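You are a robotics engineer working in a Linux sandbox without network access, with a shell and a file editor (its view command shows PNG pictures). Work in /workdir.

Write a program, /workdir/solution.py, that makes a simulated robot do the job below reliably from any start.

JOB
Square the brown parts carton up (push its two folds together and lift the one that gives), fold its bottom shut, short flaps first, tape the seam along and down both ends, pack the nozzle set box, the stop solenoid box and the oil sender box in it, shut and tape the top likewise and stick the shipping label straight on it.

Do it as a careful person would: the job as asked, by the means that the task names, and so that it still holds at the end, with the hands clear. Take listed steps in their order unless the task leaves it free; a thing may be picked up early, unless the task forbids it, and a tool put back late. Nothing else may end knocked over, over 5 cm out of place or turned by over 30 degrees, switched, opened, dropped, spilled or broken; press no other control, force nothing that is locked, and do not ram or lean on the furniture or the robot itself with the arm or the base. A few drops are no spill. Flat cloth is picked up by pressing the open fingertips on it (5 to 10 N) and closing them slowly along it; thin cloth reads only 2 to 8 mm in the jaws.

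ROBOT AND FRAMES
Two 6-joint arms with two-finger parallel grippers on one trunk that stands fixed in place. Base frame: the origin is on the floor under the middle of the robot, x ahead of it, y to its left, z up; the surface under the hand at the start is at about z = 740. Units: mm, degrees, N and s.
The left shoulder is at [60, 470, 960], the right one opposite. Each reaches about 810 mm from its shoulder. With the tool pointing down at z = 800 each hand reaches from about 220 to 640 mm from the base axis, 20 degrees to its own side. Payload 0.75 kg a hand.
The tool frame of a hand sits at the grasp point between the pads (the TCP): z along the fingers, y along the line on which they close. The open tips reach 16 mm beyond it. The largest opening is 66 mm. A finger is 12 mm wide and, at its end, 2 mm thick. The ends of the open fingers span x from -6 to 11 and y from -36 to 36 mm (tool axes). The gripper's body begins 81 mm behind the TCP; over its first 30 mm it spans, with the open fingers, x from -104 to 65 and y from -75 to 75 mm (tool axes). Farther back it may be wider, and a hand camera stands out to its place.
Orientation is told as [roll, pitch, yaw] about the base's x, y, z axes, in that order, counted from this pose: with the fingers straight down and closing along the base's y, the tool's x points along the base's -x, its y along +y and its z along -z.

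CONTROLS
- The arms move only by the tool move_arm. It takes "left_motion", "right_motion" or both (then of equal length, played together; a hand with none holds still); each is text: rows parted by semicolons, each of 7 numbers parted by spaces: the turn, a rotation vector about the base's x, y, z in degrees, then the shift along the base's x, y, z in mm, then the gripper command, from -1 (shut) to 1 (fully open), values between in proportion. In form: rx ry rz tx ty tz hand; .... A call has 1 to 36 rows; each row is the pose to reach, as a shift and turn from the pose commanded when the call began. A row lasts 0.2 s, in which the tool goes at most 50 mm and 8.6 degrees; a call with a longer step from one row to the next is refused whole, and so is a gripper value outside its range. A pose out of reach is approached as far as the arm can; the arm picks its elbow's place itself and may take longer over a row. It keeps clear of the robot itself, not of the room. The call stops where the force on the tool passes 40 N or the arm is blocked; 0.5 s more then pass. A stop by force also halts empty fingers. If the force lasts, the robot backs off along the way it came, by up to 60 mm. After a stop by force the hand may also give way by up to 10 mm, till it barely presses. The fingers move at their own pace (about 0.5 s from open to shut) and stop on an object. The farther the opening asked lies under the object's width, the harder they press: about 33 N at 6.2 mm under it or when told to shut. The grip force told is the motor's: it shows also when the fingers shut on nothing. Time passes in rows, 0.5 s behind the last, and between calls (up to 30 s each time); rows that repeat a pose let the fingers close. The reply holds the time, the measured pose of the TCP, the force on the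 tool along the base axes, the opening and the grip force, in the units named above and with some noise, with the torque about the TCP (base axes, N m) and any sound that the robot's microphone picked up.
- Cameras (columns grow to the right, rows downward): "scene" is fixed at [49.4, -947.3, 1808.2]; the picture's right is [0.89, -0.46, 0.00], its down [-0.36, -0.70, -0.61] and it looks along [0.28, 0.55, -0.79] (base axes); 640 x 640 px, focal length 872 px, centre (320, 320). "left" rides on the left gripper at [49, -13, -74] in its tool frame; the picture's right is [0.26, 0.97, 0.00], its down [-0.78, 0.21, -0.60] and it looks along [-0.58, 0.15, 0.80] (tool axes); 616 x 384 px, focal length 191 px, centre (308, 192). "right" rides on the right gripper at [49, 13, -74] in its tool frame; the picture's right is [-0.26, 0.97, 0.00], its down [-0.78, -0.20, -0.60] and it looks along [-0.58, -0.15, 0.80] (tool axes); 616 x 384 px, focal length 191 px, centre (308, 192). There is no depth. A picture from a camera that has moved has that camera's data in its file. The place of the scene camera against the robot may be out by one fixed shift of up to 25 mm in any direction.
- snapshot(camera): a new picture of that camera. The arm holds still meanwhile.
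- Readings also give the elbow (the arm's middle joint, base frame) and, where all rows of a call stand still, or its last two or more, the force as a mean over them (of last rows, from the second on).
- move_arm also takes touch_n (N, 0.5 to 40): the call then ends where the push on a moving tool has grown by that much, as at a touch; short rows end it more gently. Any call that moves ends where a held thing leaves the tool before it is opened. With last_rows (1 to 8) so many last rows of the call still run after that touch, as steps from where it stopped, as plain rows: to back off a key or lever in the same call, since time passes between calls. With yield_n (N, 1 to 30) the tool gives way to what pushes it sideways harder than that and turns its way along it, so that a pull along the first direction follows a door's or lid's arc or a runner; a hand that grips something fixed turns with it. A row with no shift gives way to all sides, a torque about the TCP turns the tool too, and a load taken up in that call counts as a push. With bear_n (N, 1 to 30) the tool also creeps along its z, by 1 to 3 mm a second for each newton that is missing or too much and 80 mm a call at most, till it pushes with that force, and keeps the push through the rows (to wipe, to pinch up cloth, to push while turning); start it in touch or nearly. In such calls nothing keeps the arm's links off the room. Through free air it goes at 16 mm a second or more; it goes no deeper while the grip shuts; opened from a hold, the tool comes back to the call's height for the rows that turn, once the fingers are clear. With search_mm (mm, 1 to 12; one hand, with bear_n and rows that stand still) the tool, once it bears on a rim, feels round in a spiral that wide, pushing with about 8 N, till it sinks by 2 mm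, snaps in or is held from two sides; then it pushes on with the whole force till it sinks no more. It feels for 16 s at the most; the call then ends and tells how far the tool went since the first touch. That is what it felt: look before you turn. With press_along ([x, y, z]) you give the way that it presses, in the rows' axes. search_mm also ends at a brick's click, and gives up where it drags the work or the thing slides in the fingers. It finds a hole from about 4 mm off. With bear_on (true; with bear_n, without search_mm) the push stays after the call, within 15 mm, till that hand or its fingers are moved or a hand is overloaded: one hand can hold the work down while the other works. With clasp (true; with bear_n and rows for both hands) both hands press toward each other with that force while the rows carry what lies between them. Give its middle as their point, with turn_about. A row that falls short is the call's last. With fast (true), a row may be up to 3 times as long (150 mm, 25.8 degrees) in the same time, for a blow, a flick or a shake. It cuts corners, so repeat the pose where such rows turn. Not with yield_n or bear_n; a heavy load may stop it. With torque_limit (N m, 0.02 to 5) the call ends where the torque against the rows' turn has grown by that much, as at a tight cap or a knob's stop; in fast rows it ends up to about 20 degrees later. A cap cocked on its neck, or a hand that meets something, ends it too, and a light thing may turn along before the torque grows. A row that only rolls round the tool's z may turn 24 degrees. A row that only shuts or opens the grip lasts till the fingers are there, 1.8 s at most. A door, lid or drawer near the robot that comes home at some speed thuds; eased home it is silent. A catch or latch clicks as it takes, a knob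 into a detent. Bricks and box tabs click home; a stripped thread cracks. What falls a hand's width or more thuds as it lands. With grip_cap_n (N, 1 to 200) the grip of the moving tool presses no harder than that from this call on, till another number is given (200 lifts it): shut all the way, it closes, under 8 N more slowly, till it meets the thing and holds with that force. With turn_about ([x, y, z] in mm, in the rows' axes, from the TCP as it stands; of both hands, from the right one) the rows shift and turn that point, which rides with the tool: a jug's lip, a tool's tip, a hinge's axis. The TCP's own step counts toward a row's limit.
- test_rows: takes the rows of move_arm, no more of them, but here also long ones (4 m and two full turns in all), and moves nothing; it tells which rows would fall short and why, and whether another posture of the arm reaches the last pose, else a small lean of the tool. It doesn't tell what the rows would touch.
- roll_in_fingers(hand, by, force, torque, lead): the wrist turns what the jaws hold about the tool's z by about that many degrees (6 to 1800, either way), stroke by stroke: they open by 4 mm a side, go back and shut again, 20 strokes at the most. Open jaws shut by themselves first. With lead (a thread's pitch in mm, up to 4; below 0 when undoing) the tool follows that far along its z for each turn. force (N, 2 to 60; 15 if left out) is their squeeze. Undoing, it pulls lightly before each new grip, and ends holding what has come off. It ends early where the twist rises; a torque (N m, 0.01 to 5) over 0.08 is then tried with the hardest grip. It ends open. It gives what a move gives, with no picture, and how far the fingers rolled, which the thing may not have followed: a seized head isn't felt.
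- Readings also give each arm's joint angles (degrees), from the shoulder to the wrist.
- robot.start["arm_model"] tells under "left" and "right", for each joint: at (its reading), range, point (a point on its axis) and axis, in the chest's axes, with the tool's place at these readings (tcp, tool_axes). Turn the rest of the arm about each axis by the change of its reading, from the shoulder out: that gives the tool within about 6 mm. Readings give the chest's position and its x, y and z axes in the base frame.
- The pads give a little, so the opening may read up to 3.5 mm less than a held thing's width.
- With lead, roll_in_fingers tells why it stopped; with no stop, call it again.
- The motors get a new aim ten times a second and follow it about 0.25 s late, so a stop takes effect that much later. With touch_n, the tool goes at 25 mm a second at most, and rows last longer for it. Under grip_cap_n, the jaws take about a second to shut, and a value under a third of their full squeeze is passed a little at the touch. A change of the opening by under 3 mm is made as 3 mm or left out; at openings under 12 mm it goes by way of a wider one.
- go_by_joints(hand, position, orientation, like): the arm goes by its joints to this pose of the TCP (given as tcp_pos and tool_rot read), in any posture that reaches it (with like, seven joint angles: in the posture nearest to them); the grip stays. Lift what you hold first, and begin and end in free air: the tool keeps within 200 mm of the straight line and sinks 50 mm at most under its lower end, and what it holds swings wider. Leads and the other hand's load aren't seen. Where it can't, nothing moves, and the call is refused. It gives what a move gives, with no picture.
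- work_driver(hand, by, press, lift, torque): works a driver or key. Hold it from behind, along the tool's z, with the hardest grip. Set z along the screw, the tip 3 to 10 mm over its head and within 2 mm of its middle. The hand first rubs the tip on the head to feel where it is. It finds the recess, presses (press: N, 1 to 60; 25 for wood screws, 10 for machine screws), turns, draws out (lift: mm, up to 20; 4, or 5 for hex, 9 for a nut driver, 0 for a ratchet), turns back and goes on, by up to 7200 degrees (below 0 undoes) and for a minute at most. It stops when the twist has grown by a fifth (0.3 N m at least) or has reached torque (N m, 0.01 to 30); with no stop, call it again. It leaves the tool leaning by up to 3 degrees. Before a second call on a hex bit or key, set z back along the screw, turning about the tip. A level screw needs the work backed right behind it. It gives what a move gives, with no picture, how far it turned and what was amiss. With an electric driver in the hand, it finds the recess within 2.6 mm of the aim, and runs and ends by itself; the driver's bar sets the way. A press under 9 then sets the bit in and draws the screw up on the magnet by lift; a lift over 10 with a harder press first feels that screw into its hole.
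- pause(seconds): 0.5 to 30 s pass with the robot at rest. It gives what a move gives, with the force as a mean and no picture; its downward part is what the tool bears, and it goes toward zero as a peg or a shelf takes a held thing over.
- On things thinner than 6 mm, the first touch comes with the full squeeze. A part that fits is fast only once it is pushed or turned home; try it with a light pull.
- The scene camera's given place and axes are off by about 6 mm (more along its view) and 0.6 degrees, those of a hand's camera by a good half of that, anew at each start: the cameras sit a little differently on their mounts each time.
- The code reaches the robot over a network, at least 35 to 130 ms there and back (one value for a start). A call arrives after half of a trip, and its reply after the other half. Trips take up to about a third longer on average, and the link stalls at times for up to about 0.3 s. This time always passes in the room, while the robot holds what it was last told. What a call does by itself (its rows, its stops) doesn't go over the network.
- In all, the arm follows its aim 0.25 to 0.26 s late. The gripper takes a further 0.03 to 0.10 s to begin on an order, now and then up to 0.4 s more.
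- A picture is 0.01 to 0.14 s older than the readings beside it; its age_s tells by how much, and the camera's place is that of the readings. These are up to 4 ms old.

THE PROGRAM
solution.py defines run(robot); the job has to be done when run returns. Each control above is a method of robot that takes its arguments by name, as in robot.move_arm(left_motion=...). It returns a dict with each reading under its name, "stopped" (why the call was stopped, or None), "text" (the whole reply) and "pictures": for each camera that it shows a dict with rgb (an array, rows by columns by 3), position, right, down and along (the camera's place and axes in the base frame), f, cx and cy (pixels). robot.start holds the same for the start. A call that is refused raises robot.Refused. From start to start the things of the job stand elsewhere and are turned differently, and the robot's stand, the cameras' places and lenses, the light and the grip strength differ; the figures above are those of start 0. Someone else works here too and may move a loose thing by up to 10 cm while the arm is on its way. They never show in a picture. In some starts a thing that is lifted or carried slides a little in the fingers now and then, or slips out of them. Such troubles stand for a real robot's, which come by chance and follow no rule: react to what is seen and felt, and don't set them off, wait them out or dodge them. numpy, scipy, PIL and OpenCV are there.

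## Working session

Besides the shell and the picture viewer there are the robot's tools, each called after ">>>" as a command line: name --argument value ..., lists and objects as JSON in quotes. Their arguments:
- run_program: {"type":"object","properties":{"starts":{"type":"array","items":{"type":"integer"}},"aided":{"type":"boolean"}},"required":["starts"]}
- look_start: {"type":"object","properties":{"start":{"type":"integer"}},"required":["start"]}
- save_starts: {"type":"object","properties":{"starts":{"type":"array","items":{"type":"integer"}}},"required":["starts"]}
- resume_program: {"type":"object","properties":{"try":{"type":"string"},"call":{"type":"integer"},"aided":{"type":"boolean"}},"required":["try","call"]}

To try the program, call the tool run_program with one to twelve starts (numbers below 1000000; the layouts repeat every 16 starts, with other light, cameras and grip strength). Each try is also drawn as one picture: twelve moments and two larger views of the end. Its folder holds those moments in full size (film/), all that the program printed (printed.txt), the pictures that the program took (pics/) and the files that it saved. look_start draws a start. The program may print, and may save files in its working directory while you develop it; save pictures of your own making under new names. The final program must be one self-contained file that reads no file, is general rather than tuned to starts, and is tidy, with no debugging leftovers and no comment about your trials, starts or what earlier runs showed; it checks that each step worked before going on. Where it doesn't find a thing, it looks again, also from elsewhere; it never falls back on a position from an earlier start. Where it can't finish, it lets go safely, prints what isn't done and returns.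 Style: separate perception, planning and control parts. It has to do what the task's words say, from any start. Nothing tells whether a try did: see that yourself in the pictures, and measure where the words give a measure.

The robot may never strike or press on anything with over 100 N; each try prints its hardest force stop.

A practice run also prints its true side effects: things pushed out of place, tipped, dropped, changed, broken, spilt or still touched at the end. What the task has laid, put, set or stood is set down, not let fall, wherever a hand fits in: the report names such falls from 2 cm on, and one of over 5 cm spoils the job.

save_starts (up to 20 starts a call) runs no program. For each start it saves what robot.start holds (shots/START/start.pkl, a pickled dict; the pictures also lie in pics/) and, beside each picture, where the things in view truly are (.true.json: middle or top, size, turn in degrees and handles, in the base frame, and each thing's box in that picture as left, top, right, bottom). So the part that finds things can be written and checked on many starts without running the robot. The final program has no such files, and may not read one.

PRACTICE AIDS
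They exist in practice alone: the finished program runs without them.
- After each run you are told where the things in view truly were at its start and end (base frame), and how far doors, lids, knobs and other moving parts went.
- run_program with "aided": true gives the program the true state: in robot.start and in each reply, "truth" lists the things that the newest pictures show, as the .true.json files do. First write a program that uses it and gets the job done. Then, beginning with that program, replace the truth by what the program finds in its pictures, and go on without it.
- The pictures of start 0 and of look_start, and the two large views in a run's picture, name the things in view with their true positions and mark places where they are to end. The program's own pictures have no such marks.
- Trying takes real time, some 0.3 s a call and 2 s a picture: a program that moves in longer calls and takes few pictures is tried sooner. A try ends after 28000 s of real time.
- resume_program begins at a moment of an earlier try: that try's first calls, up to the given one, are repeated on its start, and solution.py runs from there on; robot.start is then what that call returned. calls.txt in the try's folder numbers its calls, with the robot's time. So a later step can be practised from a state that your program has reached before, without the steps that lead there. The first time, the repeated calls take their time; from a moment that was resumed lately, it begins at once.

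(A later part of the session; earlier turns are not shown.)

View /tmp/m.png

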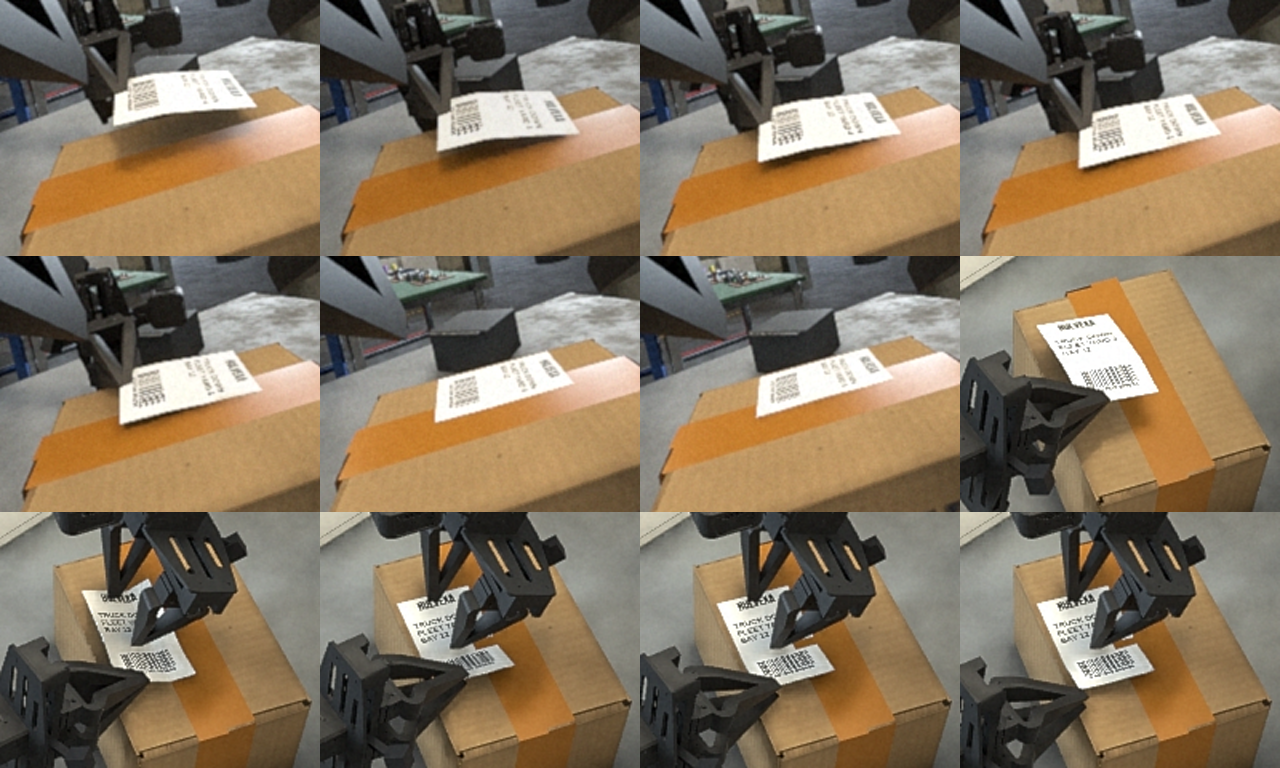

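```bash
cd /workdir; cat src/see.py
```

```text
# ======================================================================================
# Perception: pictures
# ======================================================================================

# Ranges of hue (degrees) and saturation in white-balanced log-chroma, and of brightness against the table.
COLOURS = {"card": ((-74, -46), (0.2, 1.3), (0.16, 9)), "tape": ((-71, -54), (0.55, 2), (0.16, 9)),
           "orange": ((-51, -15), (0.36, 3), (0.16, 9)), "yellow": ((-108, -73), (0.3, 4), (0.16, 9)),
           "green": ((-170, -125), (0.3, 3), (0.16, 9)), "blue": ((118, 155), (0.25, 0.9), (0.2, 9)),
           "white": ((-181, 181), (-1, 0.2), (0.9, 9)), "dark": ((-181, 181), (-1, 0.5), (0, 0.58))}
LABELLED = ("orange", "yellow", "green")
CELL = 4.0


def chroma(rgb):
    return np.log((rgb[..., [0, 2]] + 4) / (rgb[..., [1]] + 4))


def pixel(values):
    return np.round(values * 16).astype(np.int32)


def outline(points):
    """Indices of the convex hull's corners, in the order that puts the outside to the edge's right."""
    return cv2.convexHull(points.astype(np.float32), clockwise=False, returnPoints=False)[:, 0]


def level_grid(xs, ys, z):
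    return np.stack(np.meshgrid(np.arange(*xs, CELL), np.arange(*ys, CELL), [z]), -1)[:, :, 0]


def blobs(mask, least=12):
    """The outer contours of a mask's patches, small gaps bridged, largest first."""
    closed = cv2.morphologyEx(mask.astype(np.uint8), cv2.MORPH_CLOSE, np.ones((5, 5), np.uint8))
    contours = cv2.findContours(closed, cv2.RETR_EXTERNAL, cv2.CHAIN_APPROX_NONE)[0]
    return sorted((c for c in contours if cv2.contourArea(c) >= least), key=cv2.contourArea, reverse=True)


class Picture:
    """A picture with its camera. `doubt` bounds the error of the camera's pose: a turn about `pivot`, a shift."""

    def __init__(self, data, position, axes, pivot, doubt):
        self.rgb = cv2.GaussianBlur(np.asarray(data["rgb"], np.float32), (0, 0), 0.6)
        self.size = self.rgb.shape[:2]
        self.f, self.centre = data["f"], vec(data["cx"], data["cy"]) - 0.5
        self.position, self.axes, self.pivot, self.doubt = position, axes, pivot, np.repeat(doubt, 3)
        self.hidden = np.zeros(self.size, np.uint8)
        self.masks = {}

    def placed(self, error):
        """The camera's position and axes after a turn (degrees) about the pivot and a shift."""
        R = from_rotvec(error[:3])
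        return self.pivot + R @ (self.position - self.pivot) + error[3:], self.axes @ R.T

    def correct(self, error):
        self.position, self.axes = self.placed(error)

    def relative_to(self, p, R):
        """From now on, points are given in the frame of a hand at this pose."""
        self.position, self.pivot, self.axes = (self.position - p) @ R, (self.pivot - p) @ R, self.axes @ R
        return self

    def project(self, points, error=None):
        """Pixel coordinates; points behind the camera give NaN."""
        position, axes = (self.position, self.axes) if error is None else self.placed(error)
        q = (points - position) @ axes.T
        return self.centre + self.f * q[..., :2] / np.where(q[..., 2:] > 5, q[..., 2:], np.nan)

    def sample(self, layer, pixels, outside=0):
        flat = np.nan_to_num(pixels, nan=-99).clip(-99, 9999).astype(np.float32).reshape(-1, pixels.shape[-2], 2)
        values = cv2.remap(layer, flat, None, cv2.INTER_LINEAR, borderValue=(outside,) * 3)
        return values.reshape(pixels.shape[:-1] + layer.shape[2:])

    def shows(self, points):
        return self.sample(self.hidden, self.project(points), 1) == 0

    def silhouette(self, solids):
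        mask = np.zeros(self.size, np.uint8)
        for solid in solids:
            corners = self.project(solid)
            corners = corners[~np.isnan(corners[:, 0])].clip(-4000, 4000)
            if len(corners) > 2:
                cv2.fillConvexPoly(mask, pixel(corners[outline(corners)]), 1, shift=4)
        return mask

    def table_colour(self):
        """The chroma and brightness of the grey table."""
        grid = level_grid((255, 650), (-600, 300), TABLE)
        colours = self.sample(self.rgb, self.project(grid))[self.shows(grid)]
        colours = colours[colours[:, 1] > 60]
        tints, grey = chroma(colours), np.zeros(2)
        for radius in (0.25, 0.15, 0.08, 0.05):
            near = np.linalg.norm(tints - grey, axis=1) < radius
            if near.sum() < 30:
                return None
            grey = np.median(tints[near], axis=0)
        return grey, float(np.median(colours[near, 1]))

    def balance(self, grey, brightness):
        tint = (chroma(self.rgb) - grey).astype(np.float32)
        self.saturation = np.hypot(tint[..., 0], tint[..., 1])
        self.hue = np.degrees(np.arctan2(tint[..., 1], tint[..., 0]))
        self.value = self.rgb.max(axis=2) / brightness

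    def mask(self, colour):
        if colour not in self.masks:
            found = 1 - self.hidden
            for layer, (low, high) in zip((self.hue, self.saturation, self.value), COLOURS[colour]):
                found &= (layer > low) & (layer < high)
            if colour in LABELLED:
                for blob in blobs(found):
                    cv2.fillConvexPoly(found, cv2.convexHull(blob), 1)
            strength = np.clip((self.value - 0.9) / 0.45, 0, 1) if colour == "white" else 1
            self.masks[colour] = (found * strength).astype(np.float32)
        return self.masks[colour]


# ======================================================================================
# Perception: fitting a model's outline to pictures
# ======================================================================================

def outline_samples(picture, parts, error, spacing=5.0):
    """Points on the outline of each colour: vertex pairs, blend, pixel, outward normal and colour."""
    starts = np.cumsum([0] + [len(solid) for _, solid in parts])
    pixels = picture.project(np.vstack([solid for _, solid in parts]), error)
    hulls = {i: starts[i] + outline(pixels[starts[i]:starts[i + 1]]) for i in range(len(parts))
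             if not np.isnan(pixels[starts[i]:starts[i + 1]]).any()}
    rows = []
    for i, hull in hulls.items():
        for a, b in zip(hull, np.roll(hull, -1)):
            n = min(150, int(norm(pixels[b] - pixels[a]) / spacing + 0.5)) if parts[i][0] else 0
            rows += [(a, b, (k + 0.5) / n, i) for k in range(n)]
    rows = np.array(rows).reshape(-1, 4)
    a, b, blend, owner = rows[:, 0].astype(int), rows[:, 1].astype(int), rows[:, 2:3], rows[:, 3].astype(int)
    along = pixels[b] - pixels[a]
    normals = along[:, ::-1] * (1, -1) / np.linalg.norm(along, axis=1, keepdims=True)
    points = pixels[a] + blend * along
    keep = np.ones(len(rows), bool)
    colours = np.array([parts[i][0] for i in owner])
    for i, hull in hulls.items():
        edges = pixels[np.roll(hull, -1)] - pixels[hull]
        offsets = (points + 1.5 * normals)[:, None] - pixels[hull]
        inside = (offsets[..., 0] * edges[:, 1] - offsets[..., 1] * edges[:, 0] < 0).all(axis=1)
        keep &= ~(inside & (owner != i) & ((colours == parts[i][0]) | (parts[i][0] is None)))
    return a[keep], b[keep], blend[keep], points[keep], normals[keep], colours[keep]


def edge_offsets(picture, colour, points, normals, reach):
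    """How far along each normal the colour ends (NaN if it doesn't), and whether that could be seen."""
    steps = np.arange(-reach - 3, reach + 4)
    lines = points[:, None] + normals[:, None] * steps[:, None]
    profile = picture.sample(picture.mask(colour), lines)
    blind = picture.sample(picture.hidden, lines, 1) > 0
    index = np.arange(3, len(steps) - 3)
    inner = (profile[:, index - 3] + profile[:, index - 2] + profile[:, index - 1]) / 3
    outer = (profile[:, index + 3] + profile[:, index + 2] + profile[:, index + 1]) / 3
    drop = np.where(blind[:, index + 3] | blind[:, index - 3], 0, inner - outer)
    best = np.argmax(drop - 0.25 * np.abs(steps[index]) / reach, axis=1)
    rows = np.arange(len(points))
    window = picture.sample(picture.rgb, lines)[rows[:, None], best[:, None] + np.arange(7)]
    contrast = window[:, 0] - window[:, -1]
    share = ((window - window[:, -1:]) * contrast[:, None]).sum(axis=2) / ((contrast ** 2).sum(axis=1)[:, None] + 1)
    offsets = steps[index][best] - 3.5 + share.clip(0, 1).sum(axis=1)
    return np.where(drop[rows, best] > 0.55, offsets, np.nan), ~blind[:, reach:reach + 7].any(axis=1)


class Fit:
    """The parameters at which a model's outline best matches some pictures.

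    `model(parameters)` gives a list of (colour, convex solid); a colour of None only hides. The
    cameras' poses are corrected along with the parameters, within their doubt and the covariance `shared`.
    """

    def __init__(self, model, guess, spread, pictures, reaches=(14, 10, 6, 4, 3, 3), shared=0.0):
        self.model, self.pictures, n = model, pictures, len(guess)
        self.prior = np.concatenate([guess, np.zeros(6 * len(pictures))])
        covariance = np.diag(np.concatenate([spread, *(picture.doubt for picture in pictures)]) ** 2.0)
        covariance[n:, n:] += shared
        self.stiffness = np.linalg.inv(covariance)
        self.state = self.prior.copy()
        for reach in reaches:
            self.step(n, reach)
        self.values, self.errors = self.state[:n], self.state[n:].reshape(-1, 6)
        self.sigma = np.sqrt(np.diag(self.covariance))[:n]

    def step(self, n, reach):
        def vertices(values):
            return np.vstack([solid for _, solid in self.model(values)])

        values = self.state[:n]
        parts, here = self.model(values), vertices(values)
        nudged = [vertices(values + 0.1 * change) for change in np.eye(n)]
        jacobians, offsets, self.seen, self.matched = [np.zeros((0, len(self.state)))], [[]], [], []
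        for k, picture in enumerate(self.pictures):
            own = slice(n + 6 * k, n + 6 * k + 6)
            error = self.state[own]
            a, b, blend, points, normals, colours = outline_samples(picture, parts, error)
            found, seen = np.full(len(a), np.nan), np.zeros(len(a), bool)
            for colour in set(colours):
                these = colours == colour
                found[these], seen[these] = edge_offsets(picture, colour, points[these], normals[these], reach)
            self.seen.append(int(seen.sum()))
            self.matched.append(int((seen & (np.abs(found) < 2.5)).sum()))
            J = np.zeros((len(a), len(self.state)))
            moved = [picture.project(other, error) for other in nudged]
            moved += [picture.project(here, error + 0.1 * change) for change in np.eye(6)]
            for column, pixels in zip([*range(n), *range(own.start, own.stop)], moved):
                J[:, column] = ((pixels[a] + blend * (pixels[b] - pixels[a]) - points) * normals).sum(axis=1) / 0.1
            usable = ~np.isnan(found + J.sum(axis=1))
            jacobians.append(J[usable])
            offsets.append(found[usable])
        J, offsets = np.vstack(jacobians), np.concatenate(offsets)
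        change = np.zeros(len(self.state))
        for scale in (reach, reach / 2, reach / 4, reach / 4):
            weights = 0.25 / (1 + ((offsets - J @ change) / scale) ** 2)
            self.covariance = np.linalg.inv(J.T @ (J * weights[:, None]) + self.stiffness)
            change = self.covariance @ (J.T @ (weights * offsets) + self.stiffness @ (self.prior - self.state))
        self.state = self.state + change

    @property
    def agreement(self):
        """The share of the visible outline that the pictures bear out."""
        return sum(self.matched) / (sum(self.seen) + 5)


# ======================================================================================
# Perception: finding things
# ======================================================================================

WORKTOP = (140, 720), (-760, 480)


def plan_view(pictures, colour, z, area):
    """For each cell of a level grid, the share of the pictures in which it has this colour."""
    grid = level_grid(*area, z)
    votes, views = np.zeros(grid.shape[:2], np.float32), np.zeros(grid.shape[:2], np.float32)
    for picture in pictures:
        votes += picture.sample(picture.mask(colour), picture.project(grid))
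        views += picture.shows(grid)
    return votes / np.maximum(views, 1)


def scan(pictures, patches, yaws, area=WORKTOP):
    """The pose (x, y, yaw) at which patches (colour, z, weight, x range, y range) fit best, and its score."""
    views = {key: plan_view(pictures, *key, area) for key in {patch[:2] for patch in patches}}
    half = int(max(np.abs(patch[3:]).max() for patch in patches) * 1.42 / CELL) + 1
    best = -np.inf, None
    for yaw in yaws:
        score = 0
        for colour, z, weight, xs, ys in patches:
            corners = placed(block(xs, ys, (0,)), 0, turn(Z, yaw))[[0, 1, 3, 2], :2] / CELL + half
            kernel = cv2.fillConvexPoly(np.zeros((2 * half + 1,) * 2, np.float32), pixel(corners), 1, shift=4)
            score = score + weight * cv2.filter2D(views[colour, z], -1, kernel / kernel.sum(),
                                                  borderType=cv2.BORDER_CONSTANT)
        row, column = np.unravel_index(np.argmax(score), score.shape)
        if score[row, column] > best[0]:
            best = float(score[row, column]), vec(area[0][0] + column * CELL, area[1][0] + row * CELL, yaw)
    return best[::-1]


def rectangle(colour, z, xs, ys, margin):
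    """Patches that score 1 for a rectangle of a colour with none of it around."""
    wider = (xs[0] - margin, xs[1] + margin), (ys[0] - margin, ys[1] + margin)
    ratio = np.ptp(wider[0]) * np.ptp(wider[1]) / (np.ptp(xs) * np.ptp(ys))
    return [(colour, z, 1 + 0.5 / (ratio - 1), xs, ys), (colour, z, -0.5 * ratio / (ratio - 1), *wider)]


def around(point, reach):
    return (point[0] - reach, point[0] + reach), (point[1] - reach, point[1] + reach)


def search(model, guesses, steps, pictures, colour="card"):
    """The parameters near some guess at which a model's silhouette covers most of a colour and least else."""
    gains = [(2 * picture.mask(colour) - 1) * (1 - picture.hidden) for picture in pictures]

    def score(values):
        solids = [solid for _, solid in model(values)]
        return sum(cv2.mean(gain, mask)[0] * cv2.countNonZero(mask) for gain, mask in
                   zip(gains, (picture.silhouette(solids) for picture in pictures)))

    best = max(((score(guess), guess) for guess in guesses), key=lambda pair: pair[0])
    for scale in (1, 1, 1, 0.5, 0.5, 0.25):
        for change in np.diag(steps)[np.nonzero(steps)] * scale:
            best = max(best, *((score(best[1] + sign * change), best[1] + sign * change) for sign in (1, -1)),
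                       key=lambda pair: pair[0])
    return best[1]


def best_fit(model, guesses, spread, pictures):
    return max((Fit(model, guess, spread, pictures) for guess in guesses), key=lambda fit: sum(fit.matched))


def sure(fit, agreement=0.6, sigma=(4, 4, 5)):
    """The fitted parameters, or None unless the pictures bear them out and pin them down."""
    return fit.values if fit.agreement > agreement and (fit.sigma[:3] < sigma).all() else None


def spot_flat_carton(pictures, area=WORKTOP):
    return scan(pictures, rectangle("card", TABLE + 9, (-99, 241), (-120, 120), 30), range(-180, 0, 6), area)[0]


def find_flat_carton(pictures, area=WORKTOP):
    """Of the two ways in which the outline fits, the one whose slots lie on dark lines."""
    def slot_brightness(pose):
        lines = [Frame((*pose[:2], TABLE + 9), pose[2]).at(u, side * v)
                 for u in range(34, 49) for side in (1, -1) for v in range(60, 112, 4)]
        lines = np.reshape(lines, (15, -1, 3))
        values = [np.where(picture.shows(lines), picture.sample(picture.value, picture.project(lines)), np.nan)
                  for picture in pictures]
        ratios = np.concatenate([value.min(axis=0) / value.max(axis=0) for value in values])
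        return np.mean([1, *ratios[~np.isnan(ratios)]])

    def reversed_pose(pose):
        return vec(*Frame((*pose[:2], 0), pose[2]).at(142, 0)[:2], wrap(pose[2] + 180))

    pose = Fit(flat_carton, spot_flat_carton(pictures, area), (30, 30, 10), pictures).values
    return sure(Fit(flat_carton, min(pose, reversed_pose(pose), key=slot_brightness), (10, 10, 5), pictures))


def find_box(name, pictures, area=WORKTOP):
    colour, length, width, height = BOXES[name]
    patches = rectangle(colour, TABLE + height / 2, (-length / 2, length / 2), (-width / 2, width / 2), 25)
    pose, score = scan(pictures, patches, range(0, 180, 15), area)
    if score < 0.3:
        return None
    return sure(best_fit(box_model(name), [pose + (0, 0, d) for d in (0, 45, 90, -45)], (30, 30, 45), pictures))


def find_gun(pictures, area=WORKTOP):
    patches = [("blue", GUN_LEVEL, 0.4, (-148, -28), (-28, -7)), ("blue", GUN_LEVEL + 26, 0.3, (14, 60), (-16, 30)),
               ("card", GUN_LEVEL + 12, 0.4, (-15, 89), (-45, 59))]
    pose, score = scan(pictures, patches, range(0, 360, 8), area)
    return sure(Fit(gun_model, pose, (30, 30, 15), pictures)) if score > 0.45 else None


def find_label(pictures, area=WORKTOP):
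    """The label on its feeder, which faces the robot's side of the table."""
    patches = [("white", LABEL_LEVEL, 1.0, (-50, 50), (-31, 31))]
    patches += [("white", LABEL_LEVEL, -0.33, xs, ys)
                for xs, ys in (((-15, 88), (35, 56)), ((-15, 88), (-56, -35)), ((55, 88), (-35, 35)))]
    pose, score = scan(pictures, patches, range(-80, 81, 10), area)
    return sure(Fit(label_model(LABEL_LEVEL), pose, (15, 15, 10), pictures), 0.45) if score > 0.35 else None


def find_tube(pictures, guesses):
    """The opened carton that lies on the table: its pose and the angle to which it is open."""
    start = search(lying_carton, guesses, (30, 30, 12, 14), pictures)
    return sure(Fit(lying_carton, start, (15, 15, 8, 10), pictures))


def find_standing_carton(pictures, top, guess):
    """Its place, its heading and the angles of the four upper flaps."""
    model = standing_carton(top)
    start = search(model, [guess], (25, 25, 12, 15, 15, 15, 15), pictures)
    return sure(Fit(model, start, (15, 15, 8, 12, 12, 12, 12), pictures))


def find_tipped_carton(pictures, guess):
    return sure(Fit(tipped_carton, search(tipped_carton, [guess], (25, 25, 12), pictures), (15, 15, 8), pictures))


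def find_held_gun(pictures):
    """How far the gun is off its usual seat. The pictures are relative to the hand."""
    fit = Fit(held_gun_model, np.zeros(6), (5, 5, 5, 2, 5, 3), pictures, (16, 12, 8, 5, 4, 3, 3))
    log("gunfit", fit.values, fit.sigma, fit.matched, fit.seen)
    return sure(fit, 0.45, 9)


FINDERS = {CARTON: find_flat_carton, GUN: find_gun, LABEL: find_label,
           **{name: functools.partial(find_box, name) for name in BOXES}}
MODELS = {CARTON: flat_carton, GUN: gun_model, LABEL: label_model(LABEL_LEVEL),
          **{name: box_model(name) for name in BOXES}}


# ======================================================================================
# Perception: the cameras and their calibration
# ======================================================================================

JOINT_DOUBT = vec(1.0, 0.6, 0.6, 2.5, 1.5, 3.5)
MOUNT_DOUBT, SCENE_DOUBT = np.repeat((0.35, 1.0), 3), np.repeat((0.7, 15.0), 3)


class Shot:
    """A raw picture, with each arm's joint readings and opening at that time."""

    def __init__(self, camera, data, arms):
        self.camera, self.data, self.arms = camera, data, arms
        self.position = vec(*data["position"])
        self.axes = np.array([data["right"], data["down"], data["along"]], float)


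def moved(mount, error):
    return mount[0] + error[3:], mount[1] @ from_rotvec(error[:3]).T


class Eyes:
    """Turns shots into pictures whose cameras stand where they truly stood."""

    def __init__(self, shots):
        """`shots` must show the table in each camera, and the open fingers in the hands' own."""
        self.offsets = {hand: np.zeros(6) for hand in HANDS}
        self.scene_error = np.zeros(6)
        self.told_mounts, self.mounts, self.light = {}, {}, {}
        for camera in ("scene", *HANDS):
            own = [shot for shot in shots if shot.camera == camera]
            if camera in HANDS:
                self.told_mounts[camera] = self.mounts[camera] = self.mount_as_told(own)
            colours = [colour for colour in (self.unbalanced(shot).table_colour() for shot in own) if colour]
            self.light[camera] = [np.median(part, axis=0) for part in zip(*colours or [(np.zeros(2), 140)])]
            if camera in HANDS:
                self.mounts[camera] = self.mount_by_fingers(own)

    @staticmethod
    def mount_as_told(shots):
        poses = [forward_kinematics(shot.camera, shot.arms[shot.camera][0]) for shot in shots]
        u, _, v = np.linalg.svd(sum(shot.axes @ R for shot, (_, R) in zip(shots, poses)))
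        return np.median([(shot.position - p) @ R for shot, (p, R) in zip(shots, poses)], axis=0), u @ v

    def mount_by_fingers(self, shots):
        """The fingers stand still in their own camera while the background changes."""
        camera, mount = shots[0].camera, self.told_mounts[shots[0].camera]
        rgb = np.percentile([shot.data["rgb"] for shot in shots], 70, axis=0)
        picture = Picture({**shots[0].data, "rgb": rgb}, *mount, mount[0], (0.35, 5.0))
        tips = picture.project(block((3,), (-33, 33), (0,))).mean(axis=0).astype(int)
        picture.hidden[:] = 1
        picture.hidden[tips[1] - 50:tips[1] + 95, tips[0] - 135:tips[0] + 135] = 0
        picture.balance(*self.light[camera])
        wedges = [("dark", wedge) for wedge in finger_wedges(FULL_OPENING)]
        fit = Fit(lambda _: wedges, [], [], [picture], (16, 14, 10, 6, 4, 3, 3))
        return moved(mount, fit.errors[0]) if fit.agreement > 0.6 else mount

    def joints(self, shot, hand):
        q = shot.arms[hand][0]
        if hand == shot.camera:
            position, axes = self.told_mounts[hand]
            R = shot.axes.T @ axes
            q = nearest_joints(hand, shot.position - R @ position, R, q)
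        return q + self.offsets[hand]

    def unbalanced(self, shot):
        poses = {hand: (*forward_kinematics(hand, self.joints(shot, hand)), shot.arms[hand][1]) for hand in HANDS}
        solids = [solid for hand in HANDS if hand != shot.camera for solid in arm_solids(hand, *poses[hand])]
        if shot.camera in HANDS:
            (p, R, opening), (position, axes) = poses[shot.camera], self.mounts[shot.camera]
            picture = Picture(shot.data, p + R @ position, axes @ R.T, p, (0.3, 1.5))
            solids += [placed(solid, p, R) for solid in finger_solids(opening)]
        else:
            position, axes = moved((shot.position, shot.axes), self.scene_error)
            picture = Picture(shot.data, position, axes, position, (0.05, 1.0))
        picture.hidden = picture.silhouette(solids)
        return picture

    def picture(self, shot):
        picture = self.unbalanced(shot)
        picture.balance(*self.light[shot.camera])
        return picture

    def sensitivity(self, shot):
        """How the camera's error follows from those of the left arm, the right arm and the scene camera."""
        gain = np.zeros((6, 30))
        if shot.camera in HANDS:
            first, q = 12 * HANDS.index(shot.camera), self.joints(shot, shot.camera)
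            p, R = forward_kinematics(shot.camera, q)
            for i, change in enumerate(np.eye(6)):
                there, turned = forward_kinematics(shot.camera, q + 0.1 * change)
                gain[:, first + i] = np.concatenate([rotvec(turned @ R.T), there - p]) / 0.1
            gain[:, first + 6:first + 12] = np.kron(np.eye(2), R)
        else:
            gain[:, 24:] = np.eye(6)
        return gain

    def calibrate(self, shots, things):
        """Corrects the joints' zero points and the cameras so that all shots agree on (model, pose) pairs."""
        def model(values):
            return [part for (one, _), pose in zip(things, values.reshape(-1, 3)) for part in one(pose)]

        pictures = [self.picture(shot) for shot in shots]
        gain = np.vstack([self.sensitivity(shot) for shot in shots])
        doubt = np.diag(np.concatenate([JOINT_DOUBT, MOUNT_DOUBT] * 2 + [SCENE_DOUBT]) ** 2)
        guess = np.concatenate([pose for _, pose in things])
        fit = Fit(model, guess, np.full(len(guess), 30.0), pictures, (28, 22, 16, 12, 8, 5, 4, 3, 3),
                  gain @ doubt @ gain.T)
        change = doubt @ gain.T @ fit.stiffness[len(guess):, len(guess):] @ fit.errors.ravel()
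        for hand, own in zip(HANDS, change[:24].reshape(2, 12)):
            self.offsets[hand] = self.offsets[hand] + own[:6]
            position, axes = self.mounts[hand]
            self.mounts[hand] = moved((from_rotvec(own[6:9]) @ position, axes), own[6:])
        self.scene_error = self.scene_error + change[24:]
        return fit
```

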